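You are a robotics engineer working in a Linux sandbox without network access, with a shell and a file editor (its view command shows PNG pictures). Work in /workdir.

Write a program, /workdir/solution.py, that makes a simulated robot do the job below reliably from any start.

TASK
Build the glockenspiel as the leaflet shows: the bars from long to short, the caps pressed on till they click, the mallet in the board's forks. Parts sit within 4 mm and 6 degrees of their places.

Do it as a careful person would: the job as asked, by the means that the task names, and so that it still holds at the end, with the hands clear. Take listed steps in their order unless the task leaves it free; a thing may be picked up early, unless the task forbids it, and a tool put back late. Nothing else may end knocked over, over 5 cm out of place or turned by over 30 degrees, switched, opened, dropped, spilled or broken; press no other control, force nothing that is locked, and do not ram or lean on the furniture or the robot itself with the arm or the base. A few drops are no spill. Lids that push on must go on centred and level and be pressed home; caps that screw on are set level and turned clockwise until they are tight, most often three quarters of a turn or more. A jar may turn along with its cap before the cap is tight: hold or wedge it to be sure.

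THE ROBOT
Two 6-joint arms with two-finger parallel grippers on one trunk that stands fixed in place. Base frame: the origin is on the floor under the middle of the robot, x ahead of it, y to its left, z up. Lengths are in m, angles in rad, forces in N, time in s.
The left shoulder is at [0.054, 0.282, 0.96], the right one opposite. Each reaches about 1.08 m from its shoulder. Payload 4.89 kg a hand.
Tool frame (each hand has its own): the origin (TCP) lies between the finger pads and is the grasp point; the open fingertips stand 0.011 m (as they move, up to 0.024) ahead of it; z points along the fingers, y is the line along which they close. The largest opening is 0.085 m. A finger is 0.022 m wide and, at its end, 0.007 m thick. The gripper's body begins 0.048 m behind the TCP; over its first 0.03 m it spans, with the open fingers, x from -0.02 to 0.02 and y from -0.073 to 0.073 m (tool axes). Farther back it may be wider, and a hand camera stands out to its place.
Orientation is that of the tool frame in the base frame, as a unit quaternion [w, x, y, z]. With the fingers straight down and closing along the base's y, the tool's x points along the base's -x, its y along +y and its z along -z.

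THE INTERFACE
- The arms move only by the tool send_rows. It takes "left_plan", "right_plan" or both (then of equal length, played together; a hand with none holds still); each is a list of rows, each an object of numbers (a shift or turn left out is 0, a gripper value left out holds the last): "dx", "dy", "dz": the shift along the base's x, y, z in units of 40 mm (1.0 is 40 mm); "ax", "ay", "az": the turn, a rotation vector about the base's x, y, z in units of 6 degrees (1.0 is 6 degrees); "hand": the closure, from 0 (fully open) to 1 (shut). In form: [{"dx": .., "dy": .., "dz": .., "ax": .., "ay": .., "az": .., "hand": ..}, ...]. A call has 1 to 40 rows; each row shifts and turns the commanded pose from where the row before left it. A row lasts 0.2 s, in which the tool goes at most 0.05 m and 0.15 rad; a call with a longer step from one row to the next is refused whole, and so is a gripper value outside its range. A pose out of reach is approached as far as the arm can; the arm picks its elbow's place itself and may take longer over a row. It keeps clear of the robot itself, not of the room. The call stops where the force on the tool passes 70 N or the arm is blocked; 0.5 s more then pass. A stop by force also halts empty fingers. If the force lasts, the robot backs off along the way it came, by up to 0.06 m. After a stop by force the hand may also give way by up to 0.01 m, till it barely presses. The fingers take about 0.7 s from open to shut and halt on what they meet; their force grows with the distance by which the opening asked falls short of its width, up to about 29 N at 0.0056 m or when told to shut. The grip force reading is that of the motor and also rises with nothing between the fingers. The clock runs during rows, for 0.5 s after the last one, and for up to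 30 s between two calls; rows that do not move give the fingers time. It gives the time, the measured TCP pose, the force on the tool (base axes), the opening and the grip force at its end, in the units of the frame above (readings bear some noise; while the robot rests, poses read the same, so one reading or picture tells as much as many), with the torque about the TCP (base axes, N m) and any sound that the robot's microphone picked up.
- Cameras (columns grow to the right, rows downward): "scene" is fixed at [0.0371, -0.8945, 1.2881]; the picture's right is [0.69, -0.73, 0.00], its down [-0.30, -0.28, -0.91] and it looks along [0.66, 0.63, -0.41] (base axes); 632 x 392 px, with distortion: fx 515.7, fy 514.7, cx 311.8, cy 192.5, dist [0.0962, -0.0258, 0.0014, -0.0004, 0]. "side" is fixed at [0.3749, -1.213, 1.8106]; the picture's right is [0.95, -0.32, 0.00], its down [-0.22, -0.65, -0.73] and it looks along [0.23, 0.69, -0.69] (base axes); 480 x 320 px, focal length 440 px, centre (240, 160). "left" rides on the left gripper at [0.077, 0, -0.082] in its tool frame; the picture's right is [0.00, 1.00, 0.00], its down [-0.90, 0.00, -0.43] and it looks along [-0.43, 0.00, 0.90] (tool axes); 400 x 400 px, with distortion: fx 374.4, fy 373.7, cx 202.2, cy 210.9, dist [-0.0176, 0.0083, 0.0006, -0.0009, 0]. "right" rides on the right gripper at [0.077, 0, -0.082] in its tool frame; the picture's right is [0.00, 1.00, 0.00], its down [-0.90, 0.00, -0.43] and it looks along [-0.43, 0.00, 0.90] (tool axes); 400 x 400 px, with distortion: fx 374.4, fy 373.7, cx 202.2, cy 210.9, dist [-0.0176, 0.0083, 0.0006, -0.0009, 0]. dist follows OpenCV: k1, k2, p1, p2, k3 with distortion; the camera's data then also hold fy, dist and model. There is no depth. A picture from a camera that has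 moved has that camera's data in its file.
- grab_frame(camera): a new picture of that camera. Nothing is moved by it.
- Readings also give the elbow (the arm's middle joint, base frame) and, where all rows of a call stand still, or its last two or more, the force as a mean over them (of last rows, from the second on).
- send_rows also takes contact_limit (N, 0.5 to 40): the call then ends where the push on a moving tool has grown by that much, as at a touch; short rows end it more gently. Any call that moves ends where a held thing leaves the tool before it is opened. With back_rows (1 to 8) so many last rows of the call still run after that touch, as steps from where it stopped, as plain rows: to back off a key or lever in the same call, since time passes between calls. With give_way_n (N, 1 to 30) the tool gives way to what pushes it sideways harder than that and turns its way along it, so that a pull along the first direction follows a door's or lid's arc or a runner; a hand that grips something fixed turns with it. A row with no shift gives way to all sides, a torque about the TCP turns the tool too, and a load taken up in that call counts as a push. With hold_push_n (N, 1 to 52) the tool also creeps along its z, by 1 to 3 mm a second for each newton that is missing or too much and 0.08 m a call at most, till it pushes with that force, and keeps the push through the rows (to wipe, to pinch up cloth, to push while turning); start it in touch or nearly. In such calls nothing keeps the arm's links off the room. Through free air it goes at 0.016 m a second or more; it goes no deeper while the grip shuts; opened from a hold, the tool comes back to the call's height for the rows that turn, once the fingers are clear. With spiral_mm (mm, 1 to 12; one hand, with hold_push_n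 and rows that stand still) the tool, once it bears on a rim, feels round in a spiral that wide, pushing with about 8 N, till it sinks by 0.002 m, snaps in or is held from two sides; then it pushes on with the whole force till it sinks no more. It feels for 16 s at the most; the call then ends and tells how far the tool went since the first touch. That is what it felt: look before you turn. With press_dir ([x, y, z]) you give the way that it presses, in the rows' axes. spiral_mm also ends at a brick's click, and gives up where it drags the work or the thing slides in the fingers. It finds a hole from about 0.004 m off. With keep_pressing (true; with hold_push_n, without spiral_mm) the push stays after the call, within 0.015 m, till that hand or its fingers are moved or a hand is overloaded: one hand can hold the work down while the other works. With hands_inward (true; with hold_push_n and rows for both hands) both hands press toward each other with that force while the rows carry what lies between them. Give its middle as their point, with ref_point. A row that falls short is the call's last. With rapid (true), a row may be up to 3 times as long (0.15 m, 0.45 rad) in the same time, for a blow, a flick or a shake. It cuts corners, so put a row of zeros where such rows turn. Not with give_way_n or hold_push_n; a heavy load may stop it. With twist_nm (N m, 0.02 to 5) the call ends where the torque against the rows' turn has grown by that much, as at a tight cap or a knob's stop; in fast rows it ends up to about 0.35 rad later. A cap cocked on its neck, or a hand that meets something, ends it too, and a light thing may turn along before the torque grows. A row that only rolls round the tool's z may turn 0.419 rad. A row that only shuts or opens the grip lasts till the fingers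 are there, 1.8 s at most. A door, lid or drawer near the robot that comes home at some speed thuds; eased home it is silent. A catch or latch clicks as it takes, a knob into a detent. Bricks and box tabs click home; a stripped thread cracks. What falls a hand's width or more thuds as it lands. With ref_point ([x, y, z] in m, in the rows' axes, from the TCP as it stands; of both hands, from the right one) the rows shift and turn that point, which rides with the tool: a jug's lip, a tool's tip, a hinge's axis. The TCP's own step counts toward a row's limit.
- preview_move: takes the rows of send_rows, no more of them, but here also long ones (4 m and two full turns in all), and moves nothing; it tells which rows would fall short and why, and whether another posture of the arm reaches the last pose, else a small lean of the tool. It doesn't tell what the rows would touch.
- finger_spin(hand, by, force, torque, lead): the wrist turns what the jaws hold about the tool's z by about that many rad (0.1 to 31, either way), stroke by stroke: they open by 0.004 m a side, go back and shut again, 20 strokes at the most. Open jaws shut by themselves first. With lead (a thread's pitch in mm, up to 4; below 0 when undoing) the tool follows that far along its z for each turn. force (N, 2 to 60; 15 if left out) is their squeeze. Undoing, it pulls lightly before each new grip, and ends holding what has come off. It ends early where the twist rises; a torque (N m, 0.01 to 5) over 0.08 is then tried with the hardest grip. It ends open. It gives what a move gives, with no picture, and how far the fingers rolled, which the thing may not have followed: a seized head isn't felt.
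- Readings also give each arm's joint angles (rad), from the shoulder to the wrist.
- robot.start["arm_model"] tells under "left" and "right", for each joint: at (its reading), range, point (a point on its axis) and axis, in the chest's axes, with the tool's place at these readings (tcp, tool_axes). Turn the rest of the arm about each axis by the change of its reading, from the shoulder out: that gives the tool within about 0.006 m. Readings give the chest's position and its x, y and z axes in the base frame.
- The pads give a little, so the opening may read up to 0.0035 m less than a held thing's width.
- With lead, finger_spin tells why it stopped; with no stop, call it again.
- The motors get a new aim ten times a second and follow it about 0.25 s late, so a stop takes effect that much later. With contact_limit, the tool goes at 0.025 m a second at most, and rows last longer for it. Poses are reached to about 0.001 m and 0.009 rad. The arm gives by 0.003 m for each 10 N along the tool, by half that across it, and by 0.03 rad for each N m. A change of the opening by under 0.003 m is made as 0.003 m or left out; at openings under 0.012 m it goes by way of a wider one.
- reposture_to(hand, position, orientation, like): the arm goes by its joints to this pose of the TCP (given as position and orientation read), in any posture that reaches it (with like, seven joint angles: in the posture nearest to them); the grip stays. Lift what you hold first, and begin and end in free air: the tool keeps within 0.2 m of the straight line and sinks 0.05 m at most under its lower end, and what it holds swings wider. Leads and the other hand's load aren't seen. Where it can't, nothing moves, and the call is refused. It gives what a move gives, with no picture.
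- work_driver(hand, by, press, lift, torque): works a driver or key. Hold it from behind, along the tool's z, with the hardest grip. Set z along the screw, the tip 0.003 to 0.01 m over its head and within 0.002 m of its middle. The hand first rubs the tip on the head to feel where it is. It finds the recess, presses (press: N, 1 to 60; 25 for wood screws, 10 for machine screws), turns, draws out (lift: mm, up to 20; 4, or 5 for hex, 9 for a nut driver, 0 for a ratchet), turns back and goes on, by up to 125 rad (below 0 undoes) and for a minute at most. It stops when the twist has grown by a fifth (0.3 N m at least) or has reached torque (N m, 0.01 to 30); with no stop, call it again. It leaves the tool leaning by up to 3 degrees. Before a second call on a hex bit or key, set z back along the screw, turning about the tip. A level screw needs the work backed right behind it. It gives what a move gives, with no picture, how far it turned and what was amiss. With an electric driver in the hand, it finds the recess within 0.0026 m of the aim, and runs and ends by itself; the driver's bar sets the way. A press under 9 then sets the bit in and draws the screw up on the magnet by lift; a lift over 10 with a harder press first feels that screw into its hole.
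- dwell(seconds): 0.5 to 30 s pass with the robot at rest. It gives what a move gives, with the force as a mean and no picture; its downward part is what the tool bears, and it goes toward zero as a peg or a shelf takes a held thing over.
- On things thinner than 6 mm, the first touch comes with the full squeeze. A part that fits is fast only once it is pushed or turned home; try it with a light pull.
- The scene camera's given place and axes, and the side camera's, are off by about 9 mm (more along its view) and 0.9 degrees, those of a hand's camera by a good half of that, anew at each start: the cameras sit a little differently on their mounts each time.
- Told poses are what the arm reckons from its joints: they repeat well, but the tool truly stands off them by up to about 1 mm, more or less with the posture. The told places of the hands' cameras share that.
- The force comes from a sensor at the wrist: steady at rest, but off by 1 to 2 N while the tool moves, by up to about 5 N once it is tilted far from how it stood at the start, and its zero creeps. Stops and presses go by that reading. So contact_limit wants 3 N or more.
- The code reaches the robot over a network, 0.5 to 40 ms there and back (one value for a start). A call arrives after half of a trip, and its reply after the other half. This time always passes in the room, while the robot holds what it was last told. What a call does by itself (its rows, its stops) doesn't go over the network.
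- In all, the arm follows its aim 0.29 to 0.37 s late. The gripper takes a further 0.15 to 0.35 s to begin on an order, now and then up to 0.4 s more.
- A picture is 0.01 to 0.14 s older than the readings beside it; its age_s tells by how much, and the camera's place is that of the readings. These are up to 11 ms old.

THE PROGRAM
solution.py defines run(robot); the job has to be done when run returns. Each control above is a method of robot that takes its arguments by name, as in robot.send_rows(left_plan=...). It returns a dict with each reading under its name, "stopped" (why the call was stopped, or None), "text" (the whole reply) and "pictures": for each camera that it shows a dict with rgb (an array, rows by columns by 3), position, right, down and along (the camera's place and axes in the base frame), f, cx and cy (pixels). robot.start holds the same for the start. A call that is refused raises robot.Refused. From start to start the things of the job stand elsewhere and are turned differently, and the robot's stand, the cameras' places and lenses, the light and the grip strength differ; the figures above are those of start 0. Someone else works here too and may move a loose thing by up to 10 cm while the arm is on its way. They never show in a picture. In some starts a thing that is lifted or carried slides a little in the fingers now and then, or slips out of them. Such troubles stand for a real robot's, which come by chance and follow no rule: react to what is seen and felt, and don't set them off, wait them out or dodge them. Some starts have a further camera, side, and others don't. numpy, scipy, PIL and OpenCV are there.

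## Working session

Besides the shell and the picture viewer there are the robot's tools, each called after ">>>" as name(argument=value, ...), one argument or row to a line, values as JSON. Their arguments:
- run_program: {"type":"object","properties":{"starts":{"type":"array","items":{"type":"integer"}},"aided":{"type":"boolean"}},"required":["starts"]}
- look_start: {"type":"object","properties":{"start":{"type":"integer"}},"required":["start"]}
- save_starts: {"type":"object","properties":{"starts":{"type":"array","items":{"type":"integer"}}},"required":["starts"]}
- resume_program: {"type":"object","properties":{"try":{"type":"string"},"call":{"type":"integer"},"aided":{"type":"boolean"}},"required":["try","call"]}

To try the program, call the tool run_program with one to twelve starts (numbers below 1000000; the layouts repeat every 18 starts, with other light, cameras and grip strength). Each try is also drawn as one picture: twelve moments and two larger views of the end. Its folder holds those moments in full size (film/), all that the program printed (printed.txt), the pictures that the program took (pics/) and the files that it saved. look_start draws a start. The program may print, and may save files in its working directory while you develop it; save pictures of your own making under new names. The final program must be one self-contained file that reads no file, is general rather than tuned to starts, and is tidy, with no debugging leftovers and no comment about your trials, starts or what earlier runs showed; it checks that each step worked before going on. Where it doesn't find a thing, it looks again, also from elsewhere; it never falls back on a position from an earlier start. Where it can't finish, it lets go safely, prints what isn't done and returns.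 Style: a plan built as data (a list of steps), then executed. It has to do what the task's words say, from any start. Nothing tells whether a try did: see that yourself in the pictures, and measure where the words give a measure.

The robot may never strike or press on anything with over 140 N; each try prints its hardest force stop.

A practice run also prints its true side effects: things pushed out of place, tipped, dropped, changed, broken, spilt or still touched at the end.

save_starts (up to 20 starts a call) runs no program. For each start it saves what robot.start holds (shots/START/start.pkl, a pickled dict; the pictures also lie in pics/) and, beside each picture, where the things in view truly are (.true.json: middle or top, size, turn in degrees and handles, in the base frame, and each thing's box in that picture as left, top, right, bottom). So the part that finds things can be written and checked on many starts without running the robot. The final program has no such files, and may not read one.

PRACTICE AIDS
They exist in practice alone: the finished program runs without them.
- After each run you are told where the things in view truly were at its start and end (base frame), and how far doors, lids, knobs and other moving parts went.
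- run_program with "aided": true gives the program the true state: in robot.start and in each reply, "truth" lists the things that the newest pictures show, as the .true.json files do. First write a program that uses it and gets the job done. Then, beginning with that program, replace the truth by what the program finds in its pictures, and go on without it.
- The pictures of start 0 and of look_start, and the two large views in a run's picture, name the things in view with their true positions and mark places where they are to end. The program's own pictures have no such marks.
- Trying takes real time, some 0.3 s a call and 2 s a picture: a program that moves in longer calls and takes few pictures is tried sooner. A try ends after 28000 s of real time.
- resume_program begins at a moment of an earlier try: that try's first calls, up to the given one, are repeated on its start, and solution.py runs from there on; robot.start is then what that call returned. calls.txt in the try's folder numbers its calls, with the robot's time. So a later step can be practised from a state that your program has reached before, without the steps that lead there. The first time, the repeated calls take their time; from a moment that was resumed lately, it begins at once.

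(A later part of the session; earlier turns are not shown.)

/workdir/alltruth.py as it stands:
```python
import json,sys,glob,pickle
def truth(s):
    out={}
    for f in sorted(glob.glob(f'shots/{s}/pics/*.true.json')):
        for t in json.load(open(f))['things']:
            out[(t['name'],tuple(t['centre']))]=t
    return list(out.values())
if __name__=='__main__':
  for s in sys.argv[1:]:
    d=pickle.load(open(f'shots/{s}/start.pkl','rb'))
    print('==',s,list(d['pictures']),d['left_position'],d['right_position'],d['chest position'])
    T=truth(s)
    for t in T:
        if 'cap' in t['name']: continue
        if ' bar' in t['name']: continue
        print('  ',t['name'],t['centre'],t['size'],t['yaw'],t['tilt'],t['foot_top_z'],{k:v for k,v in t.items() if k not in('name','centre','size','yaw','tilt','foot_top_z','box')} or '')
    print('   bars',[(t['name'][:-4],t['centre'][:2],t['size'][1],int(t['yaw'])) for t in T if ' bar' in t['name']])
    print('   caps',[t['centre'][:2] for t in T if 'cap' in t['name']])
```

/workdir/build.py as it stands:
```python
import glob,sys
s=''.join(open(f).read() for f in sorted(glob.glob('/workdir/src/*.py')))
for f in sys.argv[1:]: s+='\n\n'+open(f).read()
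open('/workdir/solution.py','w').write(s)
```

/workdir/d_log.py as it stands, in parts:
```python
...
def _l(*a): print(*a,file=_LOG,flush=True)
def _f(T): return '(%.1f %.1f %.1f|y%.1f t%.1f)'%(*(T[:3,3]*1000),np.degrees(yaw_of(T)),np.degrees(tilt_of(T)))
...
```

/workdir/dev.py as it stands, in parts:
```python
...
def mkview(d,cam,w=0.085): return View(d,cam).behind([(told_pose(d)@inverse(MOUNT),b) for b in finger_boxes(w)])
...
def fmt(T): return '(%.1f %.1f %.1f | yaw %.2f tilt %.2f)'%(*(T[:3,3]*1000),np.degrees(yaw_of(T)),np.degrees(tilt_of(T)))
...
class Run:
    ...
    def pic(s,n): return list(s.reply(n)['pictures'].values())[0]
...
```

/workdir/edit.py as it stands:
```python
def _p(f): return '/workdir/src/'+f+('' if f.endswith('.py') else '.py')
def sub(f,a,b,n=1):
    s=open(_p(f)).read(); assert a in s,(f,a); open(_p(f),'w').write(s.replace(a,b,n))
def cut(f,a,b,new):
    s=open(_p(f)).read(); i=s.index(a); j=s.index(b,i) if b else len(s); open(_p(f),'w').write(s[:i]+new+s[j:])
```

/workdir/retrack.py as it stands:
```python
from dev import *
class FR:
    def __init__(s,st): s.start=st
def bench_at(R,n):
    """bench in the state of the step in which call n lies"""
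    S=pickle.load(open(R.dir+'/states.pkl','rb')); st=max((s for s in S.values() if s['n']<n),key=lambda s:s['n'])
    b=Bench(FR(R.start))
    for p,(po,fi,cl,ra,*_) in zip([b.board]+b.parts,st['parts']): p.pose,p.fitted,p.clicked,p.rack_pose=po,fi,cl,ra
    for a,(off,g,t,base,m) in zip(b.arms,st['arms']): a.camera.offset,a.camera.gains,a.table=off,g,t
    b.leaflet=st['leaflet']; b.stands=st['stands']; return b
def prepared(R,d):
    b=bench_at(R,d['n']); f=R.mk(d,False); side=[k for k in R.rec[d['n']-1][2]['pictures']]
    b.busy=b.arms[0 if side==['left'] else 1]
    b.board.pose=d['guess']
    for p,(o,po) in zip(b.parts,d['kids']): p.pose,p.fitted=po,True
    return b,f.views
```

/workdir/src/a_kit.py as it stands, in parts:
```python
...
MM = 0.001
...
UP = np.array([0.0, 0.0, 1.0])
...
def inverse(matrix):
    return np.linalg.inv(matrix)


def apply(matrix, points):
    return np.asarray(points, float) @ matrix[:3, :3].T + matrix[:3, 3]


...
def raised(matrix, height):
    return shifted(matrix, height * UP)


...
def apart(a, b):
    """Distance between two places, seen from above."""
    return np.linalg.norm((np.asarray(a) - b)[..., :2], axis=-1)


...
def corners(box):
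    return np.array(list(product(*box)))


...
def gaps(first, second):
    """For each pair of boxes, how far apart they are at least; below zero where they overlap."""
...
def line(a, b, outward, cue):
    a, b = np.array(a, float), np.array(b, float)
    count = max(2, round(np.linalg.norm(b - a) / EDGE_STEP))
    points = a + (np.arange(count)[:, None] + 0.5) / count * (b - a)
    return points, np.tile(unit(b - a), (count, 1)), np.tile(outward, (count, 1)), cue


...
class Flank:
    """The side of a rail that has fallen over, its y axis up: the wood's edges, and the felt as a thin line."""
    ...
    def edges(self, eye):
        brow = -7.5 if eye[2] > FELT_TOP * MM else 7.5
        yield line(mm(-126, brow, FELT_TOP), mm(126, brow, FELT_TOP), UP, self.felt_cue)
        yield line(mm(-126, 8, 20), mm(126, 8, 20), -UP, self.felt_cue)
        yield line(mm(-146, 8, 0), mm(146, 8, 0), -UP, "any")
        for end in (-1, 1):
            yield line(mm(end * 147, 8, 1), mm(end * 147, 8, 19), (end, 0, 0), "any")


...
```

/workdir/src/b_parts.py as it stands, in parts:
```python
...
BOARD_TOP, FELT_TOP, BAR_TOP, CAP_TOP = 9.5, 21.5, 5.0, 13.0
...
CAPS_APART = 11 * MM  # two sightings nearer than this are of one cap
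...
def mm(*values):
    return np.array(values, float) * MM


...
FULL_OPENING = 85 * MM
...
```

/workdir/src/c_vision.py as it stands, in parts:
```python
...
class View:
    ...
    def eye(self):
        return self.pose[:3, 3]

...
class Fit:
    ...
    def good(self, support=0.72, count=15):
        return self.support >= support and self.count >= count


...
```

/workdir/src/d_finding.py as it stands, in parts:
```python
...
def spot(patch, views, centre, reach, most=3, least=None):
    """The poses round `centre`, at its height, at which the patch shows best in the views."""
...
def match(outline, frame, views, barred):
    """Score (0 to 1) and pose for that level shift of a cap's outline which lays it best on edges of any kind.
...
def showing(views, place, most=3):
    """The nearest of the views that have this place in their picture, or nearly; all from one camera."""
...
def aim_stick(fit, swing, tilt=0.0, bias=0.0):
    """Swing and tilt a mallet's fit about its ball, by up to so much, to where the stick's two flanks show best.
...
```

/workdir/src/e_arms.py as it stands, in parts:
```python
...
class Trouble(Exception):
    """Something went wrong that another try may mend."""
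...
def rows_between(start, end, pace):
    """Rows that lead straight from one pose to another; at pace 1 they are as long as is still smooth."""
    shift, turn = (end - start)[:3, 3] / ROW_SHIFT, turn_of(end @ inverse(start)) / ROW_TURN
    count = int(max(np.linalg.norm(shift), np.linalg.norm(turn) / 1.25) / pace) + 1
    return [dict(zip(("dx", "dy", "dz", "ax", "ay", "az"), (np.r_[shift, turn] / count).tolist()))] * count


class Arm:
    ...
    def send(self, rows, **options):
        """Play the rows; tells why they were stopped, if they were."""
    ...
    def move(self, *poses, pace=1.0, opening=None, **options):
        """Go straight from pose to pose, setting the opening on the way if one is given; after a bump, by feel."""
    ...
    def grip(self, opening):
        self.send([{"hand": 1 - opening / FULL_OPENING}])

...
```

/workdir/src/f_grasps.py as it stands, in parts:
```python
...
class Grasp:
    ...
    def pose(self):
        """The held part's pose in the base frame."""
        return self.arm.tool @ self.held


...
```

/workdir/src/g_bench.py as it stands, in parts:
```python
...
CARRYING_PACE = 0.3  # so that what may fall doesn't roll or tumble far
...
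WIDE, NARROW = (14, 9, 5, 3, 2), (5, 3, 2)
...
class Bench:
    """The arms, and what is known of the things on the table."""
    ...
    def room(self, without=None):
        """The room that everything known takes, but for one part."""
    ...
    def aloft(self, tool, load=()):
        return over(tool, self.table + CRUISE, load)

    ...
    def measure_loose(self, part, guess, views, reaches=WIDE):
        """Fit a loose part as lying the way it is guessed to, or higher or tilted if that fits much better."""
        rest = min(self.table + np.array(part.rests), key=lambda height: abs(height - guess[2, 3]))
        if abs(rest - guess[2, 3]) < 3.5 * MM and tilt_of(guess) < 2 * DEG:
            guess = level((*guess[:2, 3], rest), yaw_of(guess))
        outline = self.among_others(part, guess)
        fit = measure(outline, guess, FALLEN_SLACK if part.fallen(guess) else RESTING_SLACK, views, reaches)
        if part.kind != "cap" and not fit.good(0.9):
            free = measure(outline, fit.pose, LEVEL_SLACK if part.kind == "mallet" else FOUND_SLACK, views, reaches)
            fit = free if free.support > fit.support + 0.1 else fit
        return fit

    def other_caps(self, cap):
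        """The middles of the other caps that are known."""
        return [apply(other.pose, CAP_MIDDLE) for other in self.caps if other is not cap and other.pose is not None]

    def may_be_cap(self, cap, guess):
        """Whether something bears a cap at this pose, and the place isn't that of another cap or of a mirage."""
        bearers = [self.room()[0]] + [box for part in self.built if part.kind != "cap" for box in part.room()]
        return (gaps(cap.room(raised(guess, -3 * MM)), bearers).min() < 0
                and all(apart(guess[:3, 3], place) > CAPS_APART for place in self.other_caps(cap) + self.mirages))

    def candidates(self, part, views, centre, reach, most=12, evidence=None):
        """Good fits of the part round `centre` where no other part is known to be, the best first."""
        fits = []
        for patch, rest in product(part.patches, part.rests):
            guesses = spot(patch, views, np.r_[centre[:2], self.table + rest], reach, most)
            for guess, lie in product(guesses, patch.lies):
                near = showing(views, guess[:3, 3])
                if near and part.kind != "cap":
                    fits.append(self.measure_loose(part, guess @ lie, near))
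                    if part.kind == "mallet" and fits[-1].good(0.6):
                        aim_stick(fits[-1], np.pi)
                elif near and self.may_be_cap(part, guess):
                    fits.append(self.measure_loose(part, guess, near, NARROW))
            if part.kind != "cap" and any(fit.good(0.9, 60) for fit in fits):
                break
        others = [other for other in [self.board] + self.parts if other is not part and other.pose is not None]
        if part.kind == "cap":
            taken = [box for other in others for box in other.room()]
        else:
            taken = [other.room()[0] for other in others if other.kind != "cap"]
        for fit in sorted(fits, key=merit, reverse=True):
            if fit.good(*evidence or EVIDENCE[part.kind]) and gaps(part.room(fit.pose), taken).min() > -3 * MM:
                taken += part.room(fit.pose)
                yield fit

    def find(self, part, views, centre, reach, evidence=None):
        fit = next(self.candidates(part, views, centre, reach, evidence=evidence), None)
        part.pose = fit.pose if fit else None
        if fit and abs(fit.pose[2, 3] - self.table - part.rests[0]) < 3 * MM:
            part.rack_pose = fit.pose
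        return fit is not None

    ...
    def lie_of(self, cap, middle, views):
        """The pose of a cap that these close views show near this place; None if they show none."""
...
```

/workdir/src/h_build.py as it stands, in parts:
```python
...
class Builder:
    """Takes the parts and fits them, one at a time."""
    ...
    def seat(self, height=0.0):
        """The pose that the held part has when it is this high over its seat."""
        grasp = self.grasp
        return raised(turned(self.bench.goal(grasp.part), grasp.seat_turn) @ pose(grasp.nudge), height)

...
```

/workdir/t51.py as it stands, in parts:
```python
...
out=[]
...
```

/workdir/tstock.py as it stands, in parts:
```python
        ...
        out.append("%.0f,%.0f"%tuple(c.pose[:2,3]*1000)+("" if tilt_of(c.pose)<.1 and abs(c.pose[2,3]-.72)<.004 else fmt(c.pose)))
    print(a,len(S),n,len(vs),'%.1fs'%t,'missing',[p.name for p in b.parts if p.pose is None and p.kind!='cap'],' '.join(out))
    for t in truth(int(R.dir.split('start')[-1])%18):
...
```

```bash
cd /workdir && cat > t75.py <<'E'
# fallen rails: every recorded single view that shows one; support of the best candidates with each Flank variant
from retrack import *
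import dev
G=Bench.lie_of.__globals__
old=Flank.edges
def new(self,eye):
    if eye[2] < FELT_TOP*MM: yield line(mm(-126, 7.5, FELT_TOP), mm(126, 7.5, FELT_TOP), UP, self.felt_cue)
    yield line(mm(-126, 8, 20), mm(126, 8, 20), -UP, self.felt_cue)
    yield line(mm(-146, 8, 0), mm(146, 8, 0), -UP, "any")
    for end in (-1, 1):
        yield line(mm(end * 147, 8, 1), mm(end * 147, 8, 19), (end, 0, 0), "any")
for name,lo,hi,k,p in [('027_start103',1,27,0,(749.9,-126.5)),('027_start103',35,58,0,(692.6,-130)),('039_start152',66,93,0,(791.9,-370.8)),('039_start155',150,180,1,(771.2,-220.5)),('042_start160',86,113,1,(777.8,-284.9))]:
    R=Run(name); p=np.r_[np.array(p)/1000,0.72]
    for n in sorted(R.png):
        if not lo<=n<=hi: continue
        side=list(R.rec[n-1][2]['pictures'])[0]
        if side=='scene': continue
        b=bench_at(R,n); b.busy=b.arms[side=='right']; v=mkview(R.pic(n),b.busy.camera,R.rec[n-2][2].get(side+'_width',.085))
        if not showing([v],p): continue
        rail=b.rails[k]; rail.pose=None; out=[]
        for e in (old,new):
            Flank.edges=e
            fits=[]
            for patch in rail.patches:
              for rest in rail.rests:
                for guess,lie in product(spot(patch,[v],np.r_[p[:2],b.table+rest],0.25,3),patch.lies): fits.append(b.measure_loose(rail,guess@lie,[v]))
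            ok=lambda f: apart(f.pose[:3,3],p)<0.006 and abs(f.pose[2,3]-.7275)<.004
            t=[f for f in fits if ok(f)]; w=[f for f in fits if not ok(f) and f.count>=40]
            s=lambda F:('%.2f n%-3d'%(max(F,key=merit).support,max(F,key=merit).count) if F else '--       ')
            out.append('true %s wrong %s %s'%(s(t),s(w),fmt(max(w,key=merit).pose) if w and max(w,key=merit).support>0.7 else ''))
        print(name[4:],n,' || '.join(out))
E
python3 t75.py
```

```text
start103 2 true --        wrong 0.56 n186  || true --        wrong 0.72 n94  (717.4 -133.9 736.0 | yaw 162.75 tilt 90.00)
start103 4 true --        wrong 0.77 n68  (801.7 -159.7 735.7 | yaw 163.08 tilt 91.13) || true --        wrong 0.75 n47  (809.3 -167.2 726.5 | yaw 161.84 tilt 90.00)
start103 15 true --        wrong 0.81 n293 (720.7 -118.2 727.0 | yaw -17.29 tilt 90.00) || true --        wrong 0.81 n293 (720.7 -118.2 727.0 | yaw -17.29 tilt 90.00)
start103 17 true --        wrong 0.94 n217 (842.9 -156.4 727.0 | yaw -17.32 tilt 90.00) || true --        wrong 0.94 n217 (842.9 -156.4 727.0 | yaw -17.32 tilt 90.00)
start103 19 true --        wrong 0.90 n210 (719.6 -118.7 736.5 | yaw -17.31 tilt 90.00) || true --        wrong 0.87 n153 (719.5 -118.8 736.5 | yaw -17.32 tilt 90.00)
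start103 23 true --        wrong 0.84 n148 (723.4 -118.9 727.1 | yaw -17.29 tilt 90.00) || true --        wrong 0.81 n121 (758.3 -135.7 736.6 | yaw -17.42 tilt 90.00)
start103 25 true 0.90 n464 wrong 0.87 n447 (745.7 -127.0 736.5 | yaw -17.32 tilt 90.00) || true 0.87 n338 wrong 0.83 n321 (745.7 -127.0 736.5 | yaw -17.32 tilt 90.00)
start103 27 true --        wrong 0.87 n290 (785.7 -137.5 727.4 | yaw -17.25 tilt 89.97) || true --        wrong 0.85 n206 (722.5 -117.6 727.1 | yaw -17.26 tilt 90.01)
start103 46 true 0.93 n309 wrong 0.90 n292 (693.0 -128.0 736.5 | yaw -17.10 tilt 90.01) || true 0.93 n309 wrong 0.90 n292 (693.0 -128.0 736.5 | yaw -17.10 tilt 90.01)
start103 54 true --        wrong 0.78 n204 (711.6 -142.2 736.6 | yaw -17.34 tilt 90.00) || true --        wrong 0.73 n137 (712.0 -137.2 727.1 | yaw -17.10 tilt 90.00)
start103 56 true 0.90 n451 wrong 0.89 n443 (690.4 -131.0 736.5 | yaw -17.07 tilt 90.00) || true 0.88 n327 wrong 0.86 n317 (690.3 -131.1 736.5 | yaw -17.10 tilt 90.00)
start103 58 true --        wrong 0.89 n217 (784.6 -158.2 727.1 | yaw -17.08 tilt 89.97) || true --        wrong 0.88 n211 (723.2 -139.3 727.1 | yaw -17.08 tilt 89.97)
start152 87 true --        wrong 0.88 n199 (789.5 -370.0 737.2 | yaw 178.44 tilt 90.01) || true --        wrong 0.84 n143 (789.5 -369.8 737.2 | yaw 178.43 tilt 90.00)
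start152 89 true 0.89 n457 wrong 0.87 n448 (789.1 -370.1 737.2 | yaw 178.26 tilt 90.00) || true 0.89 n457 wrong 0.87 n448 (789.1 -370.1 737.2 | yaw 178.26 tilt 90.00)
start152 91 true --        wrong 0.86 n347 (770.0 -369.8 727.7 | yaw 178.40 tilt 89.99) || true --        wrong 0.89 n246 (769.9 -369.9 727.7 | yaw 178.34 tilt 90.00)
start152 93 true --        wrong 0.88 n302 (758.9 -370.2 727.8 | yaw 178.43 tilt 89.94) || true --        wrong 0.89 n221 (823.2 -372.3 727.5 | yaw 178.42 tilt 89.98)
start155 150 true --        wrong 0.97 n105 (732.8 -282.0 720.0 | yaw 176.65 tilt 0.02) || true --        wrong 0.97 n105 (732.8 -282.0 720.0 | yaw 176.65 tilt 0.02)
start155 168 true --        wrong 0.82 n40  (681.7 -252.2 737.1 | yaw -156.65 tilt 90.00) || true --        wrong 0.59 n40  
start155 170 true --        wrong 0.93 n181 (738.0 -236.4 727.6 | yaw -154.00 tilt 89.99) || true --        wrong 0.94 n133 (738.0 -236.5 727.6 | yaw -153.97 tilt 90.00)
start155 172 true --        wrong 0.88 n257 (782.0 -214.7 727.7 | yaw -154.01 tilt 90.00) || true --        wrong 0.88 n257 (782.0 -214.7 727.7 | yaw -154.01 tilt 90.00)
start155 176 true 0.92 n272 wrong 0.81 n170 (813.9 -201.9 737.1 | yaw -154.16 tilt 90.00) || true 0.92 n272 wrong 0.81 n170 (813.9 -201.9 737.1 | yaw -154.16 tilt 90.00)
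start155 178 true 0.88 n407 wrong 0.85 n391 (768.4 -218.8 737.1 | yaw -154.00 tilt 89.99) || true 0.98 n331 wrong 0.89 n300 (768.4 -218.9 737.1 | yaw -154.01 tilt 89.99)
start155 180 true --        wrong 0.82 n251 (745.4 -233.2 727.6 | yaw -153.88 tilt 89.95) || true --        wrong 0.92 n194 (745.5 -233.2 727.5 | yaw -153.88 tilt 89.96)
start160 87 true 0.72 n151 wrong 0.81 n162 (776.0 -242.8 727.1 | yaw 0.81 tilt 90.00) || true 0.95 n151 wrong 0.96 n150 (777.4 -280.0 736.6 | yaw -179.53 tilt 89.99)
start160 89 true 0.95 n392 wrong 0.95 n394 (781.7 -288.8 719.3 | yaw -179.00 tilt 97.13) || true 0.95 n277 wrong 0.91 n191 (711.3 -283.4 736.6 | yaw -179.28 tilt 89.99)
start160 91 true 0.86 n360 wrong 0.93 n279 (711.8 -287.1 736.6 | yaw -179.49 tilt 90.00) || true 0.86 n360 wrong 0.93 n279 (711.8 -287.1 736.6 | yaw -179.49 tilt 90.00)
start160 93 true --        wrong --         || true --        wrong --        
start160 95 true --        wrong 0.23 n102  || true --        wrong 0.27 n79  
start160 97 true 0.97 n451 wrong 0.95 n443 (773.3 -283.9 736.6 | yaw -179.52 tilt 90.01) || true 0.97 n328 wrong 0.94 n319 (773.2 -283.7 736.6 | yaw -179.52 tilt 90.00)
start160 100 true --        wrong 0.52 n45   || true --        wrong 0.52 n45  
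start160 102 true 0.70 n203 wrong 0.71 n201 (772.8 -277.0 736.5 | yaw -179.72 tilt 89.99) || true 0.92 n184 wrong 0.91 n177 (773.0 -277.0 736.5 | yaw -179.72 tilt 89.99)
start160 113 true --        wrong 0.86 n178 (677.4 -243.6 727.2 | yaw 0.51 tilt 90.00) || true --        wrong 0.94 n202 (808.9 -284.9 727.0 | yaw -179.66 tilt 89.97)
```

```bash
cd /workdir && python3 - <<'E'
from edit import *
sub('a_kit','''        brow = -7.5 if eye[2] > FELT_TOP * MM else 7.5
        yield line(mm(-126, brow, FELT_TOP), mm(126, brow, FELT_TOP), UP, self.felt_cue)
''','''        if eye[2] < FELT_TOP * MM:  # from the other side, the felt runs on down into its own shadow
            yield line(mm(-126, 7.5, FELT_TOP), mm(126, 7.5, FELT_TOP), UP, self.felt_cue)
''')
sub('g_bench','''            fit = free if free.support > fit.support + 0.1 else fit
''','''            sunk = self.table - apply(free.pose, corners(part.boxes[0]))[:, 2].min()
            fit = free if free.support > fit.support + 0.1 and sunk < 4 * MM else fit
''')
cut('g_bench','    def may_be_cap(','    def candidates(','''    def may_lie(self, part, guess):
        """Whether something may bear the part at this pose, and a cap's place isn't another's or a mirage's."""
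        bearers = [self.room()[0]] + [box for other in self.built if other.kind != "cap" for box in other.room()]
        known = self.other_caps(part) + self.mirages if part.kind == "cap" else []
        borne = part.rack or gaps(part.room(raised(guess, -3 * MM)), bearers).min() < 0
        return borne and all(apart(guess[:3, 3], place) > CAPS_APART for place in known)

''')
cut('g_bench','''                if near and part.kind != "cap":
''','''            if part.kind != "cap" and any(''','''                if near and self.may_lie(part, guess @ lie):
                    fits.append(self.measure_loose(part, guess @ lie, near, NARROW if part.kind == "cap" else WIDE))
                    if part.kind == "mallet" and fits[-1].good(0.6):
                        aim_stick(fits[-1], np.pi)
''')
sub('g_bench','''            part.pose = fit.pose
            return True
        if not self.find(part, [view], was''','''            part.pose = fit.pose
            return np.linalg.norm((part.pose - was)[:3, 3]) < 7 * MM
        if not self.find(part, [view], was''')
E
awk 'length>120' src/*.py; python3 - <<'E'
import glob,re,numpy as np
v=[]
for f in glob.glob('/workdir/runs/0[34]*/log.txt'):
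    for l in open(f):
        m=re.match(r'  fit confirm (.*) \[.* d \(([^|]*)\|.* sup (\S+)',l)
        if m and float(m.group(3))>0.65: v.append((np.linalg.norm(np.array(m.group(2).split(),float)),m.group(1),f.split('/')[3]))
v.sort(); print(len(v),np.percentile([x[0] for x in v],[50,90,99]).round(1)); print([(round(a,1),b,c) for a,b,c in v[-14:]])
E
python3 tstock.py 042_start160:0 042_start160:1 039_start155:1 039_start152:1 042_start162:1 2>&1 | cut -c1-220
```

```text
1265 [0.8 1.6 2.5]
[(np.float64(2.5), "red bar's cap", '037_start133'), (np.float64(2.5), "teal bar's cap", '039_start150'), (np.float64(2.5), 'yellow bar', '035_start120'), (np.float64(2.6), 'red rail', '038_start143'), (np.float64(2.6), "blue bar's cap", '035_start122'), (np.float64(2.7), "teal bar's cap", '038_start143'), (np.float64(2.9), 'red bar', '035_start120'), (np.float64(3.5), 'yellow bar', '042_start158'), (np.float64(3.7), 'pink bar', '039_start150'), (np.float64(3.7), 'mallet', '035_start123'), (np.float64(5.8), 'pink bar', '039_start150'), (np.float64(32.8), 'green rail', '042_start160'), (np.float64(51.1), 'green rail', '042_start160'), (np.float64(51.3), 'green rail', '042_start160')]
042_start160:0 24 57 12 27.2s missing [] 632,-205 984,-325 953,-86 802,-426 973,-470 786,-354 689,-394 732,-432
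042_start160:1 24 57 14 25.7s missing [] 632,-205 984,-325 802,-426 953,-86 973,-470 786,-354 689,-394 732,-432
039_start155:1 30 58 14 19.7s missing [] 631,-103 605,-407 624,-156 653,-229 766,-403 696,-413 875,-386 589,-376
039_start152:1 18 58 14 17.5s missing [] 702,-136 757,-171 872,-175 985,-72 906,-319 712,-171 728,-213 1094,-269
042_start162:1 12 57 14 16.9s missing [] 643,-457 638,-265 997,-411 677,-385 878,-366 722,-386 758,-420 813,-366
```

```bash
cd /workdir && cat d_drop3.py; sed -i 's/^    print(a,len(S)/    print([fmt(r.pose) for r in b.rails if r.pose is not None and not r.fitted])\n    print(a,len(S)/' tstock.py; python3 tstock.py 042_start160:7 039_start155:13 039_start152:7 2>&1 | cut -c1-220
```

```text
# every cap is let go once, while moving, somewhere on its way
_DONE=set(); _RNG=[]
_al=Builder.align
def _align(s):
    g=s.grasp; b=s.bench; arm=g.arm
    if not _RNG: _RNG.append(np.random.default_rng(int(abs(b.board.pose[0,3]*1e7))))
    rng=_RNG[0]
    if g.part.kind!='cap' or g.part.name in _DONE or rng.random()>0.75: _DONE.add(g.part.name); return _al(s)
    _DONE.add(g.part.name)
    start=b.aloft(arm.tool,g.load); arm.move(start,pace=0.5)
    goal=b.aloft(s.seat(50*MM)@inverse(g.held),g.load); rows=rows_between(arm.tool,goal,0.6)
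    far=np.linalg.norm((goal-start)[:3,3]); left=rng.uniform(0,min(far,0.22)); k=int(np.clip(round(len(rows)*(1-left/far))-1,0,len(rows)-1))
    rows=[dict(r) for r in rows[:k+3]]; rows[k]['hand']=1-0.018/FULL_OPENING
    arm.send(rows); _l('DROP #%d'%_N[0],g.part.name,'left %.0f'%(left*1000),_f(g.pose))
    arm.grip(0.0); raise Trouble('it slipped out of the fingers')
Builder.align=_align
['(777.8 -284.9 727.4 | yaw -179.51 tilt 89.99)']
042_start160:7 24 110 12 19.2s missing [] 632,-205 786,-354 984,-325 974,-470 689,-394 953,-86 802,-426 732,-432
   OFF green rail [0.777, -0.297, 0.736] (777.8 -284.9 727.4 | yaw -179.51 tilt 89.99)
['(763.4 -284.7 719.5 | yaw 176.58 tilt 0.02)']
039_start155:13 30 144 12 18.3s missing [] 631,-102 653,-229 624,-156 605,-407 696,-413 766,-403 875,-386 589,-376
['(791.5 -370.4 727.8 | yaw 178.26 tilt 89.99)', '(819.6 -261.2 719.9 | yaw 175.65 tilt 0.02)']
039_start152:7 18 91 12 20.9s missing [] 712,-170 702,-135 757,-171 986,-72 728,-212 872,-174 906,-318 1094,-269
   OFF red rail [0.796, -0.376, 0.739] (791.5 -370.4 727.8 | yaw 178.26 tilt 89.99)
```

```bash
cd /workdir && cat > d_drop4.py <<'E'
# parts are let go on purpose, while moving, somewhere on their way
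_DONE={}; _RNG=[]; _ODDS=dict(rail=0.9,bar=0.4,cap=0.3,mallet=0.9)
_al=Builder.align
def _align(s):
    g=s.grasp; b=s.bench; arm=g.arm
    if not _RNG: _RNG.append(np.random.default_rng(int(abs(b.board.pose[0,3]*1e7))))
    rng=_RNG[0]; n=_DONE.get(g.part.name,0); _DONE[g.part.name]=n+1
    if n or rng.random()>_ODDS[g.part.kind]: return _al(s)
    start=b.aloft(arm.tool,g.load); arm.move(start,pace=0.5)
    goal=b.aloft(s.seat(50*MM)@inverse(g.held),g.load); rows=rows_between(arm.tool,goal,CARRYING_PACE)
    k=int(np.clip(round(len(rows)*rng.uniform(-0.1,0.9)),0,len(rows)-1))
    rows=[dict(r) for r in rows[:k+4]]; rows[k]['hand']=1-(g.width+0.005)/FULL_OPENING
    arm.send(rows); _l('DROP #%d'%_N[0],g.part.name,_f(g.pose))
    arm.grip(0.0); raise Trouble('(let go)')
Builder.align=_align
E
python3 build.py d_log.py d_drop4.py
```

```text
(no output)
```

>>> run_program(
  starts=[200,201,202,203,204,205,206,207],
  aided=true,
)

```text
start 200: the program ran to its end; ended at 1485 s after 861 calls; force stops 0; side effects: none; picture: runs/043_start200/film.png
truly, at the start (base frame, m): glockenspiel board middle [0.83, -0.084, 0.735], turned -89.0 degrees; red felted rail middle [0.614, -0.215, 0.739], turned -90.0 degrees; green felted rail middle [0.898, -0.358, 0.736], turned -173.0 degrees; red bar middle [0.712, 0.246, 0.734], turned -85.0 degrees; orange bar middle [0.913, 0.195, 0.734], turned -98.0 degrees; yellow bar middle [0.721, 0.136, 0.734], turned -85.0 degrees; green bar middle [0.928, 0.304, 0.734], turned -98.0 degrees; teal bar middle [0.905, 0.14, 0.734], turned -98.0 degrees; blue bar middle [0.708, 0.301, 0.734], turned -85.0 degrees; purple bar middle [0.92, 0.249, 0.734], turned -98.0 degrees; pink bar middle [0.716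, 0.191, 0.734], turned -85.0 degrees; mallet middle [0.666, -0.065, 0.741], turned -89.0 degrees; pin cap middle [0.889, -0.482, 0.726], turned 106.0 degrees; pin cap middle [0.768, -0.456, 0.726], turned -71.0 degrees; pin cap middle [0.726, -0.472, 0.726], turned 75.0 degrees; pin cap middle [0.82, -0.27, 0.726], turned 24.0 degrees
truly, at the end (base frame, m): glockenspiel board middle [0.831, -0.085, 0.735], turned -89.0 degrees; red felted rail middle [0.887, -0.084, 0.748], turned -92.0 degrees; green felted rail middle [0.811, -0.085, 0.745], turned -85.0 degrees; red bar middle [0.847, 0.028, 0.753], turned -89.0 degrees; orange bar middle [0.847, -0.004, 0.753], turned -88.0 degrees; yellow bar middle [0.848, -0.036, 0.753], turned -89.0 degrees; green bar middle [0.849, -0.068, 0.753], turned -89.0 degrees; teal bar middle [0.85, -0.1, 0.753], turned -89.0 degrees; blue bar middle [0.851, -0.131, 0.753], turned -89.0 degrees; purple bar middle [0.851, -0.164, 0.753], turned -89.0 degrees; pink bar middle [0.852, -0.196, 0.753], turned -89.0 degrees; mallet middle [0.736, -0.087, 0.746], turned -88.0 degrees; pin cap middle [0.885, -0.132, 0.763], turned 171.0 degrees; pin cap middle [0.886, -0.1, 0.763], turned 11.0 degrees; pin cap middle [0.884, -0.164, 0.763], turned 124.0 degrees; pin cap middle [0.89, -0.004, 0.763], turned 74.0 degrees
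Trying to fit the green rail: (let go).
Trying to fit the orange bar: (let go).
Trying to fit the blue bar: (let go).
Trying to fit the purple bar: (let go).
Trying to fit the orange bar's cap: (let go).
Trying to fit the green bar's cap: (let go).
Trying to fit the teal bar's cap: (let go).
Trying to fit the blue bar's cap: (let go).

start 201: the program ran to its end; ended at 1351 s after 818 calls; force stops 0; side effects: none; picture: runs/043_start201/film.png
truly, at the start (base frame, m): glockenspiel board middle [0.876, 0.009, 0.735], turned -96.0 degrees; red felted rail middle [0.829, -0.195, 0.739], turned -2.0 degrees; green felted rail middle [0.829, -0.28, 0.736], turned -3.0 degrees; red bar middle [0.722, 0.372, 0.734], turned -91.0 degrees; orange bar middle [0.936, 0.301, 0.734], turned -82.0 degrees; yellow bar middle [0.721, 0.262, 0.734], turned -91.0 degrees; green bar middle [0.92, 0.409, 0.734], turned -82.0 degrees; teal bar middle [0.944, 0.246, 0.734], turned -82.0 degrees; blue bar middle [0.723, 0.427, 0.734], turned -91.0 degrees; purple bar middle [0.928, 0.355, 0.734], turned -82.0 degrees; pink bar middle [0.722, 0.317, 0.734], turned -91.0 degrees; mallet middle [0.641, -0.063, 0.741], turned -92.0 degrees; pin cap middle [0.826, -0.364, 0.726], turned -106.0 degrees; pin cap middle [0.68, -0.343, 0.726], turned -58.0 degrees; pin cap middle [0.632, -0.232, 0.726], turned 86.0 degrees; pin cap middle [0.717, -0.36, 0.726], turned 79.0 degrees
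truly, at the end (base frame, m): glockenspiel board middle [0.879, 0.01, 0.735], turned -95.0 degrees; red felted rail middle [0.935, 0.004, 0.748], turned 81.0 degrees; green felted rail middle [0.859, 0.012, 0.745], turned 88.0 degrees; red bar middle [0.908, 0.12, 0.753], turned -95.0 degrees; orange bar middle [0.905, 0.088, 0.753], turned -95.0 degrees; yellow bar middle [0.902, 0.057, 0.753], turned -96.0 degrees; green bar middle [0.899, 0.024, 0.753], turned -95.0 degrees; teal bar middle [0.896, -0.007, 0.753], turned -96.0 degrees; blue bar middle [0.893, -0.04, 0.753], turned -95.0 degrees; purple bar middle [0.89, -0.071, 0.753], turned -95.0 degrees; pink bar middle [0.887, -0.103, 0.753], turned -95.0 degrees; mallet middle [0.784, 0.018, 0.746], turned -95.0 degrees; pin cap middle [0.937, 0.02, 0.763], turned -66.0 degrees; pin cap middle [0.922, -0.075, 0.763], turned -3.0 degrees; pin cap middle [0.942, 0.052, 0.763], turned 82.0 degrees; pin cap middle [0.927, -0.043, 0.763], turned 118.0 degrees
Trying to fit the red rail: (let go).
Trying to fit the green rail: (let go).
Trying to fit the yellow bar: (let go).
Trying to fit the purple bar: (let go).
Trying to fit the orange bar's cap: (let go).
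Trying to fit the pink bar's cap: the fingers didn't shut on the pink bar's cap.
Trying to fit the mallet: (let go).
Trying to fit the mallet: the fingers met something on their way to the mallet.

start 202: the program ran to its end; ended at 1689 s after 1002 calls; force stops 0; side effects: none; picture: runs/043_start202/film.png
truly, at the start (base frame, m): glockenspiel board middle [0.856, -0.088, 0.735], turned 90.0 degrees; red felted rail middle [0.821, -0.284, 0.739], turned 2.0 degrees; green felted rail middle [0.965, -0.393, 0.736], turned -1.0 degrees; red bar middle [0.732, 0.267, 0.734], turned -90.0 degrees; orange bar middle [0.924, 0.18, 0.734], turned -109.0 degrees; yellow bar middle [0.731, 0.157, 0.734], turned -90.0 degrees; green bar middle [0.96, 0.284, 0.734], turned -109.0 degrees; teal bar middle [0.906, 0.128, 0.734], turned -109.0 degrees; blue bar middle [0.732, 0.322, 0.734], turned -90.0 degrees; purple bar middle [0.942, 0.232, 0.734], turned -109.0 degrees; pink bar middle [0.731, 0.212, 0.734], turned -90.0 degrees; mallet middle [0.679, -0.019, 0.741], turned -74.0 degrees; pin cap middle [0.668, -0.334, 0.726], turned -75.0 degrees; pin cap middle [0.789, -0.383, 0.726], turned -106.0 degrees; pin cap middle [0.832, -0.428, 0.726], turned 32.0 degrees; pin cap middle [0.694, -0.187, 0.726], turned -60.0 degrees
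truly, at the end (base frame, m): glockenspiel board middle [0.858, -0.087, 0.735], turned 90.0 degrees; red felted rail middle [0.803, -0.088, 0.748], turned 87.0 degrees; green felted rail middle [0.877, -0.088, 0.745], turned 94.0 degrees; red bar middle [0.84, -0.201, 0.753], turned -90.0 degrees; orange bar middle [0.84, -0.168, 0.753], turned -90.0 degrees; yellow bar middle [0.84, -0.136, 0.753], turned -90.0 degrees; green bar middle [0.84, -0.105, 0.753], turned -90.0 degrees; teal bar middle [0.84, -0.072, 0.753], turned -90.0 degrees; blue bar middle [0.839, -0.041, 0.753], turned -90.0 degrees; purple bar middle [0.839, -0.008, 0.753], turned -90.0 degrees; pink bar middle [0.839, 0.024, 0.753], turned -90.0 degrees; mallet middle [0.71, -0.045, 0.746], turned -29.0 degrees; pin cap middle [0.799, -0.168, 0.763], turned -30.0 degrees; pin cap middle [0.802, -0.104, 0.763], turned 55.0 degrees; pin cap middle [0.804, -0.072, 0.763], turned 122.0 degrees; pin cap middle [0.797, -0.2, 0.763], turned -45.0 degrees
Trying to fit the green rail: (let go).
Trying to fit the yellow bar: (let go).
Trying to fit the green bar: (let go).
Trying to fit the green bar: the fingers didn't shut on the green bar.
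Trying to fit the blue bar: (let go).
Trying to fit the green bar's cap: (let go).
Trying to fit the purple bar's cap: (let go).
Trying to fit the mallet: (let go).
Trying to fit the mallet: the fingers didn't shut on the mallet.
Trying to fit the mallet: the fingers didn't shut on the mallet.
Trying to fit the mallet: the fingers didn't shut on the mallet.
Trying to fit the mallet: the fingers didn't shut on the mallet.
Trying to fit the mallet: the fingers didn't shut on the mallet.
Trying to fit the mallet: the fingers didn't shut on the mallet.
Not done: fit the mallet; check the instrument

start 203: the program ran to its end; ended at 586 s after 265 calls; force stops 0; side effects: none; picture: runs/043_start203/film.png
truly, at the start (base frame, m): glockenspiel board middle [0.79, -0.095, 0.735], turned -96.0 degrees; red felted rail middle [0.743, -0.314, 0.739], turned 0.0 degrees; green felted rail middle [0.728, -0.385, 0.736], turned 0.0 degrees; red bar middle [0.66, 0.23, 0.734], turned -88.0 degrees; orange bar middle [0.91, 0.205, 0.734], turned -123.0 degrees; yellow bar middle [0.664, 0.121, 0.734], turned -88.0 degrees; green bar middle [0.969, 0.297, 0.734], turned -123.0 degrees; teal bar middle [0.88, 0.159, 0.734], turned -123.0 degrees; blue bar middle [0.658, 0.285, 0.734], turned -88.0 degrees; purple bar middle [0.939, 0.251, 0.734], turned -123.0 degrees; pink bar middle [0.662, 0.175, 0.734], turned -88.0 degrees; mallet middle [0.608, -0.099, 0.741], turned -99.0 degrees; pin cap middle [0.567, -0.325, 0.726], turned -17.0 degrees; pin cap middle [0.92, -0.48, 0.726], turned 178.0 degrees; pin cap middle [0.94, -0.301, 0.726], turned 146.0 degrees; pin cap middle [0.779, -0.484, 0.726], turned 89.0 degrees
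truly, at the end (base frame, m): glockenspiel board middle [0.784, -0.102, 0.735], turned -98.0 degrees; red felted rail middle [0.789, -0.251, 0.737], turned 44.0 degrees; green felted rail middle [0.728, -0.385, 0.736], turned 0.0 degrees; red bar middle [0.66, 0.23, 0.734], turned -88.0 degrees; orange bar middle [0.91, 0.205, 0.734], turned -123.0 degrees; yellow bar middle [0.664, 0.121, 0.734], turned -88.0 degrees; green bar middle [0.969, 0.297, 0.734], turned -123.0 degrees; teal bar middle [0.88, 0.159, 0.734], turned -123.0 degrees; blue bar middle [0.658, 0.285, 0.734], turned -88.0 degrees; purple bar middle [0.939, 0.251, 0.734], turned -123.0 degrees; pink bar middle [0.662, 0.175, 0.734], turned -88.0 degrees; mallet middle [0.608, -0.099, 0.741], turned -99.0 degrees; pin cap middle [0.567, -0.325, 0.726], turned -17.0 degrees; pin cap middle [0.92, -0.48, 0.726], turned 178.0 degrees; pin cap middle [0.94, -0.301, 0.726], turned 146.0 degrees; pin cap middle [0.779, -0.484, 0.726], turned 89.0 degrees
Trying to fit the red rail: (let go).
Trying to fit the red rail: the fingers didn't shut on the red rail.
Trying to fit the red rail: the fingers met something on their way to the red rail.
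Trying to fit the red rail: the fingers didn't shut on the red rail.
Trying to fit the red rail: the fingers met something on their way to the red rail.
Trying to fit the red rail: the fingers met something on their way to the red rail.
Trying to fit the red rail: the fingers didn't shut on the red rail.
Not done: fit the red rail; fit the green rail; fit the red bar; fit the orange bar; fit the yellow bar; fit the green bar; fit the teal bar; fit the blue bar; fit the purple bar; fit the pink bar; fit the red bar's cap; press the red bar's cap home; fit the orange bar's cap; press the orange bar's cap home; fit the yellow bar's cap; press the yellow bar's cap home; fit the green bar's cap; press the green bar's cap home; fit the teal bar's cap; press the teal bar's cap home; fit the blue bar's cap; press the blue bar's cap home; fit the purple bar's cap; press the purple bar's cap home; fit the pink bar's cap; press the pink bar's cap home; fit the mallet; check the instrument

start 204: the program ran to its end; ended at 1234 s after 759 calls; force stops 0; side effects: none; picture: runs/043_start204/film.png
truly, at the start (base frame, m): glockenspiel board middle [0.79, 0.06, 0.735], turned -92.0 degrees; red felted rail middle [0.727, -0.158, 0.739], turned 0.0 degrees; green felted rail middle [0.872, -0.389, 0.736], turned 166.0 degrees; red bar middle [0.646, 0.395, 0.734], turned -89.0 degrees; orange bar middle [0.825, 0.354, 0.734], turned -88.0 degrees; yellow bar middle [0.649, 0.285, 0.734], turned -89.0 degrees; green bar middle [0.821, 0.464, 0.734], turned -88.0 degrees; teal bar middle [0.827, 0.299, 0.734], turned -88.0 degrees; blue bar middle [0.645, 0.45, 0.734], turned -89.0 degrees; purple bar middle [0.823, 0.409, 0.734], turned -88.0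 degrees; pink bar middle [0.648, 0.34, 0.734], turned -89.0 degrees; mallet middle [0.6, 0.061, 0.741], turned -92.0 degrees; pin cap middle [1.002, -0.291, 0.726], turned 132.0 degrees; pin cap middle [0.698, -0.327, 0.726], turned 36.0 degrees; pin cap middle [0.645, -0.238, 0.726], turned 114.0 degrees; pin cap middle [0.935, -0.177, 0.726], turned -14.0 degrees
truly, at the end (base frame, m): glockenspiel board middle [0.791, 0.06, 0.735], turned -92.0 degrees; red felted rail middle [0.847, 0.058, 0.748], turned -96.0 degrees; green felted rail middle [0.772, 0.061, 0.745], turned -89.0 degrees; red bar middle [0.815, 0.171, 0.753], turned -91.0 degrees; orange bar middle [0.813, 0.139, 0.753], turned -92.0 degrees; yellow bar middle [0.812, 0.108, 0.753], turned -92.0 degrees; green bar middle [0.811, 0.076, 0.753], turned -92.0 degrees; teal bar middle [0.809, 0.044, 0.753], turned -92.0 degrees; blue bar middle [0.808, 0.011, 0.753], turned -92.0 degrees; purple bar middle [0.807, -0.02, 0.753], turned -92.0 degrees; pink bar middle [0.805, -0.052, 0.753], turned -92.0 degrees; mallet middle [0.697, 0.064, 0.746], turned -93.0 degrees; pin cap middle [0.836, -0.054, 0.763], turned 77.0 degrees; pin cap middle [0.852, 0.106, 0.763], turned 28.0 degrees; pin cap middle [0.855, 0.138, 0.763], turned -70.0 degrees; pin cap middle [0.859, 0.17, 0.763], turned -34.0 degrees
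Trying to fit the red rail: (let go).
Trying to fit the green rail: (let go).
Trying to fit the yellow bar: (let go).
Trying to fit the pink bar: (let go).
Trying to fit the teal bar's cap: (let go).
Trying to fit the blue bar's cap: (let go).
Trying to fit the mallet: (let go).

start 205: the program ran to its end; ended at 1404 s after 858 calls; force stops 0; side effects: none; picture: runs/043_start205/film.png
truly, at the start (base frame, m): glockenspiel board middle [0.791, -0.004, 0.735], turned -91.0 degrees; red felted rail middle [0.736, -0.21, 0.739], turned 2.0 degrees; green felted rail middle [0.765, -0.262, 0.736], turned 0.0 degrees; red bar middle [0.678, 0.302, 0.734], turned -87.0 degrees; orange bar middle [0.856, 0.303, 0.734], turned -89.0 degrees; yellow bar middle [0.684, 0.192, 0.734], turned -87.0 degrees; green bar middle [0.853, 0.413, 0.734], turned -89.0 degrees; teal bar middle [0.857, 0.248, 0.734], turned -89.0 degrees; blue bar middle [0.675, 0.357, 0.734], turned -87.0 degrees; purple bar middle [0.854, 0.358, 0.734], turned -89.0 degrees; pink bar middle [0.681, 0.247, 0.734], turned -87.0 degrees; mallet middle [0.594, 0.025, 0.741], turned -95.0 degrees; pin cap middle [0.784, -0.342, 0.726], turned 5.0 degrees; pin cap middle [0.635, -0.348, 0.726], turned -167.0 degrees; pin cap middle [0.878, -0.314, 0.726], turned -30.0 degrees; pin cap middle [0.953, -0.25, 0.726], turned -89.0 degrees
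truly, at the end (base frame, m): glockenspiel board middle [0.793, -0.004, 0.735], turned -91.0 degrees; red felted rail middle [0.849, -0.005, 0.748], turned 86.0 degrees; green felted rail middle [0.773, -0.004, 0.745], turned 93.0 degrees; red bar middle [0.813, 0.107, 0.753], turned -91.0 degrees; orange bar middle [0.813, 0.075, 0.753], turned -91.0 degrees; yellow bar middle [0.812, 0.043, 0.753], turned -91.0 degrees; green bar middle [0.812, 0.012, 0.753], turned -91.0 degrees; teal bar middle [0.811, -0.02, 0.753], turned -91.0 degrees; blue bar middle [0.811, -0.052, 0.753], turned -91.0 degrees; purple bar middle [0.81, -0.085, 0.753], turned -91.0 degrees; pink bar middle [0.81, -0.116, 0.753], turned -91.0 degrees; mallet middle [0.698, -0.003, 0.746], turned -91.0 degrees; pin cap middle [0.845, -0.053, 0.763], turned 89.0 degrees; pin cap middle [0.841, -0.117, 0.763], turned -122.0 degrees; pin cap middle [0.85, 0.011, 0.763], turned -10.0 degrees; pin cap middle [0.852, 0.043, 0.763], turned -30.0 degrees
Trying to fit the red rail: (let go).
Trying to fit the red rail: it slipped out of the fingers.
Trying to fit the green rail: (let go).
Trying to fit the purple bar: (let go).
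Trying to fit the blue bar's cap: (let go).
Trying to fit the blue bar's cap: it slipped out of the fingers.
Trying to fit the mallet: (let go).
Trying to fit the mallet: the fingers met something on their way to the mallet.

start 206: the program ran to its end; ended at 4750 s after 2609 calls; force stops 0; side effects: none; picture: runs/043_start206/film.png
truly, at the start (base frame, m): glockenspiel board middle [0.837, 0.064, 0.735], turned -88.0 degrees; red felted rail middle [0.796, -0.376, 0.739], turned -1.0 degrees; green felted rail middle [0.821, -0.261, 0.736], turned -4.0 degrees; red bar middle [0.706, 0.38, 0.734], turned -89.0 degrees; orange bar middle [0.918, 0.352, 0.734], turned -91.0 degrees; yellow bar middle [0.709, 0.271, 0.734], turned -89.0 degrees; green bar middle [0.92, 0.462, 0.734], turned -91.0 degrees; teal bar middle [0.916, 0.297, 0.734], turned -91.0 degrees; blue bar middle [0.705, 0.435, 0.734], turned -89.0 degrees; purple bar middle [0.919, 0.407, 0.734], turned -91.0 degrees; pink bar middle [0.708, 0.326, 0.734], turned -89.0 degrees; mallet middle [0.648, 0.04, 0.741], turned -84.0 degrees; pin cap middle [0.874, -0.174, 0.726], turned -97.0 degrees; pin cap middle [0.713, -0.17, 0.726], turned -50.0 degrees; pin cap middle [0.758, -0.171, 0.726], turned 31.0 degrees; pin cap middle [0.703, -0.135, 0.726], turned 85.0 degrees
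truly, at the end (base frame, m): glockenspiel board middle [0.837, 0.065, 0.735], turned -88.0 degrees; red felted rail middle [0.893, 0.066, 0.748], turned 88.0 degrees; green felted rail middle [0.818, 0.063, 0.745], turned 95.0 degrees; red bar middle [0.852, 0.176, 0.753], turned -87.0 degrees; orange bar middle [0.853, 0.144, 0.753], turned -87.0 degrees; yellow bar middle [0.854, 0.112, 0.753], turned -88.0 degrees; green bar middle [0.855, 0.08, 0.753], turned -87.0 degrees; teal bar middle [0.856, 0.049, 0.753], turned -88.0 degrees; blue bar middle [0.857, 0.016, 0.753], turned -88.0 degrees; purple bar middle [0.858, -0.014, 0.753], turned -88.0 degrees; pink bar middle [0.859, -0.047, 0.753], turned -88.0 degrees; mallet middle [0.648, 0.04, 0.741], turned -84.0 degrees
Trying to fit the red rail: (let go).
Trying to fit the green rail: (let go).
Trying to fit the teal bar: (let go).
Trying to fit the blue bar: (let go).
Trying to fit the purple bar: (let go).
Trying to fit the teal bar's cap: (let go).
Trying to fit the pink bar's cap: (let go).
Leaving a cap for later: the pink bar's cap is nowhere to be seen.
Trying to fit the pink bar's cap: the pink bar's cap is nowhere to be seen.
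Leaving a cap for later: the pink bar's cap is nowhere to be seen.
Trying to fit the pink bar's cap: the pink bar's cap is nowhere to be seen.
Leaving a cap for later: the pink bar's cap is nowhere to be seen.
Trying to fit the pink bar's cap: the pink bar's cap is nowhere to be seen.
Leaving a cap for later: the pink bar's cap is nowhere to be seen.
Trying to fit the pink bar's cap: the pink bar's cap is nowhere to be seen.
Leaving a cap for later: the pink bar's cap is nowhere to be seen.
Trying to fit the pink bar's cap: the pink bar's cap is nowhere to be seen.
Leaving a cap for later: the pink bar's cap is nowhere to be seen.
Trying to fit the pink bar's cap: the pink bar's cap is nowhere to be seen.
Not done: fit the pink bar's cap; press the pink bar's cap home; fit the mallet; check the instrument

start 207: the program ran to its end; ended at 677 s after 370 calls; force stops 0; side effects: none; picture: runs/043_start207/film.png
truly, at the start (base frame, m): glockenspiel board middle [0.877, -0.016, 0.735], turned -175.0 degrees; red felted rail middle [0.861, -0.215, 0.739], turned -8.0 degrees; green felted rail middle [0.773, -0.334, 0.736], turned 172.0 degrees; red bar middle [0.716, 0.308, 0.734], turned -101.0 degrees; orange bar middle [0.948, 0.232, 0.734], turned -110.0 degrees; yellow bar middle [0.695, 0.2, 0.734], turned -101.0 degrees; green bar middle [0.985, 0.336, 0.734], turned -110.0 degrees; teal bar middle [0.929, 0.181, 0.734], turned -110.0 degrees; blue bar middle [0.727, 0.362, 0.734], turned -101.0 degrees; purple bar middle [0.966, 0.284, 0.734], turned -110.0 degrees; pink bar middle [0.705, 0.254, 0.734], turned -101.0 degrees; mallet middle [0.656, -0.082, 0.741], turned -79.0 degrees; pin cap middle [0.773, -0.453, 0.726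], turned -102.0 degrees; pin cap middle [0.802, -0.492, 0.726], turned 155.0 degrees; pin cap middle [0.74, -0.477, 0.726], turned -15.0 degrees; pin cap middle [0.946, -0.416, 0.726], turned 98.0 degrees
truly, at the end (base frame, m): glockenspiel board middle [0.877, -0.016, 0.735], turned -175.0 degrees; red felted rail middle [0.882, -0.071, 0.748], turned 2.0 degrees; green felted rail middle [0.876, 0.004, 0.745], turned -172.0 degrees; red bar middle [0.829, 0.234, 0.722], turned -143.0 degrees; orange bar middle [0.948, 0.232, 0.734], turned -110.0 degrees; yellow bar middle [0.695, 0.2, 0.734], turned -101.0 degrees; green bar middle [0.985, 0.336, 0.734], turned -110.0 degrees; teal bar middle [0.929, 0.181, 0.734], turned -110.0 degrees; blue bar middle [0.727, 0.362, 0.734], turned -101.0 degrees; purple bar middle [0.966, 0.284, 0.734], turned -110.0 degrees; pink bar middle [0.704, 0.251, 0.734], turned -102.0 degrees; mallet middle [0.656, -0.082, 0.741], turned -79.0 degrees; pin cap middle [0.773, -0.453, 0.726], turned -102.0 degrees; pin cap middle [0.802, -0.492, 0.726], turned 155.0 degrees; pin cap middle [0.74, -0.477, 0.726], turned -15.0 degrees; pin cap middle [0.946, -0.416, 0.726], turned 98.0 degrees
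Trying to fit the red rail: (let go).
Trying to fit the red bar: (let go).
Trying to fit the red bar: the fingers didn't shut on the red bar.
Trying to fit the red bar: the fingers didn't shut on the red bar.
Trying to fit the red bar: the fingers didn't shut on the red bar.
Trying to fit the red bar: the fingers didn't shut on the red bar.
Trying to fit the red bar: the fingers didn't shut on the red bar.
Trying to fit the red bar: the fingers didn't shut on the red bar.
Not done: fit the red bar; fit the orange bar; fit the yellow bar; fit the green bar; fit the teal bar; fit the blue bar; fit the purple bar; fit the pink bar; fit the red bar's cap; press the red bar's cap home; fit the orange bar's cap; press the orange bar's cap home; fit the yellow bar's cap; press the yellow bar's cap home; fit the green bar's cap; press the green bar's cap home; fit the teal bar's cap; press the teal bar's cap home; fit the blue bar's cap; press the blue bar's cap home; fit the purple bar's cap; press the purple bar's cap home; fit the pink bar's cap; press the pink bar's cap home; fit the mallet; check the instrument
```

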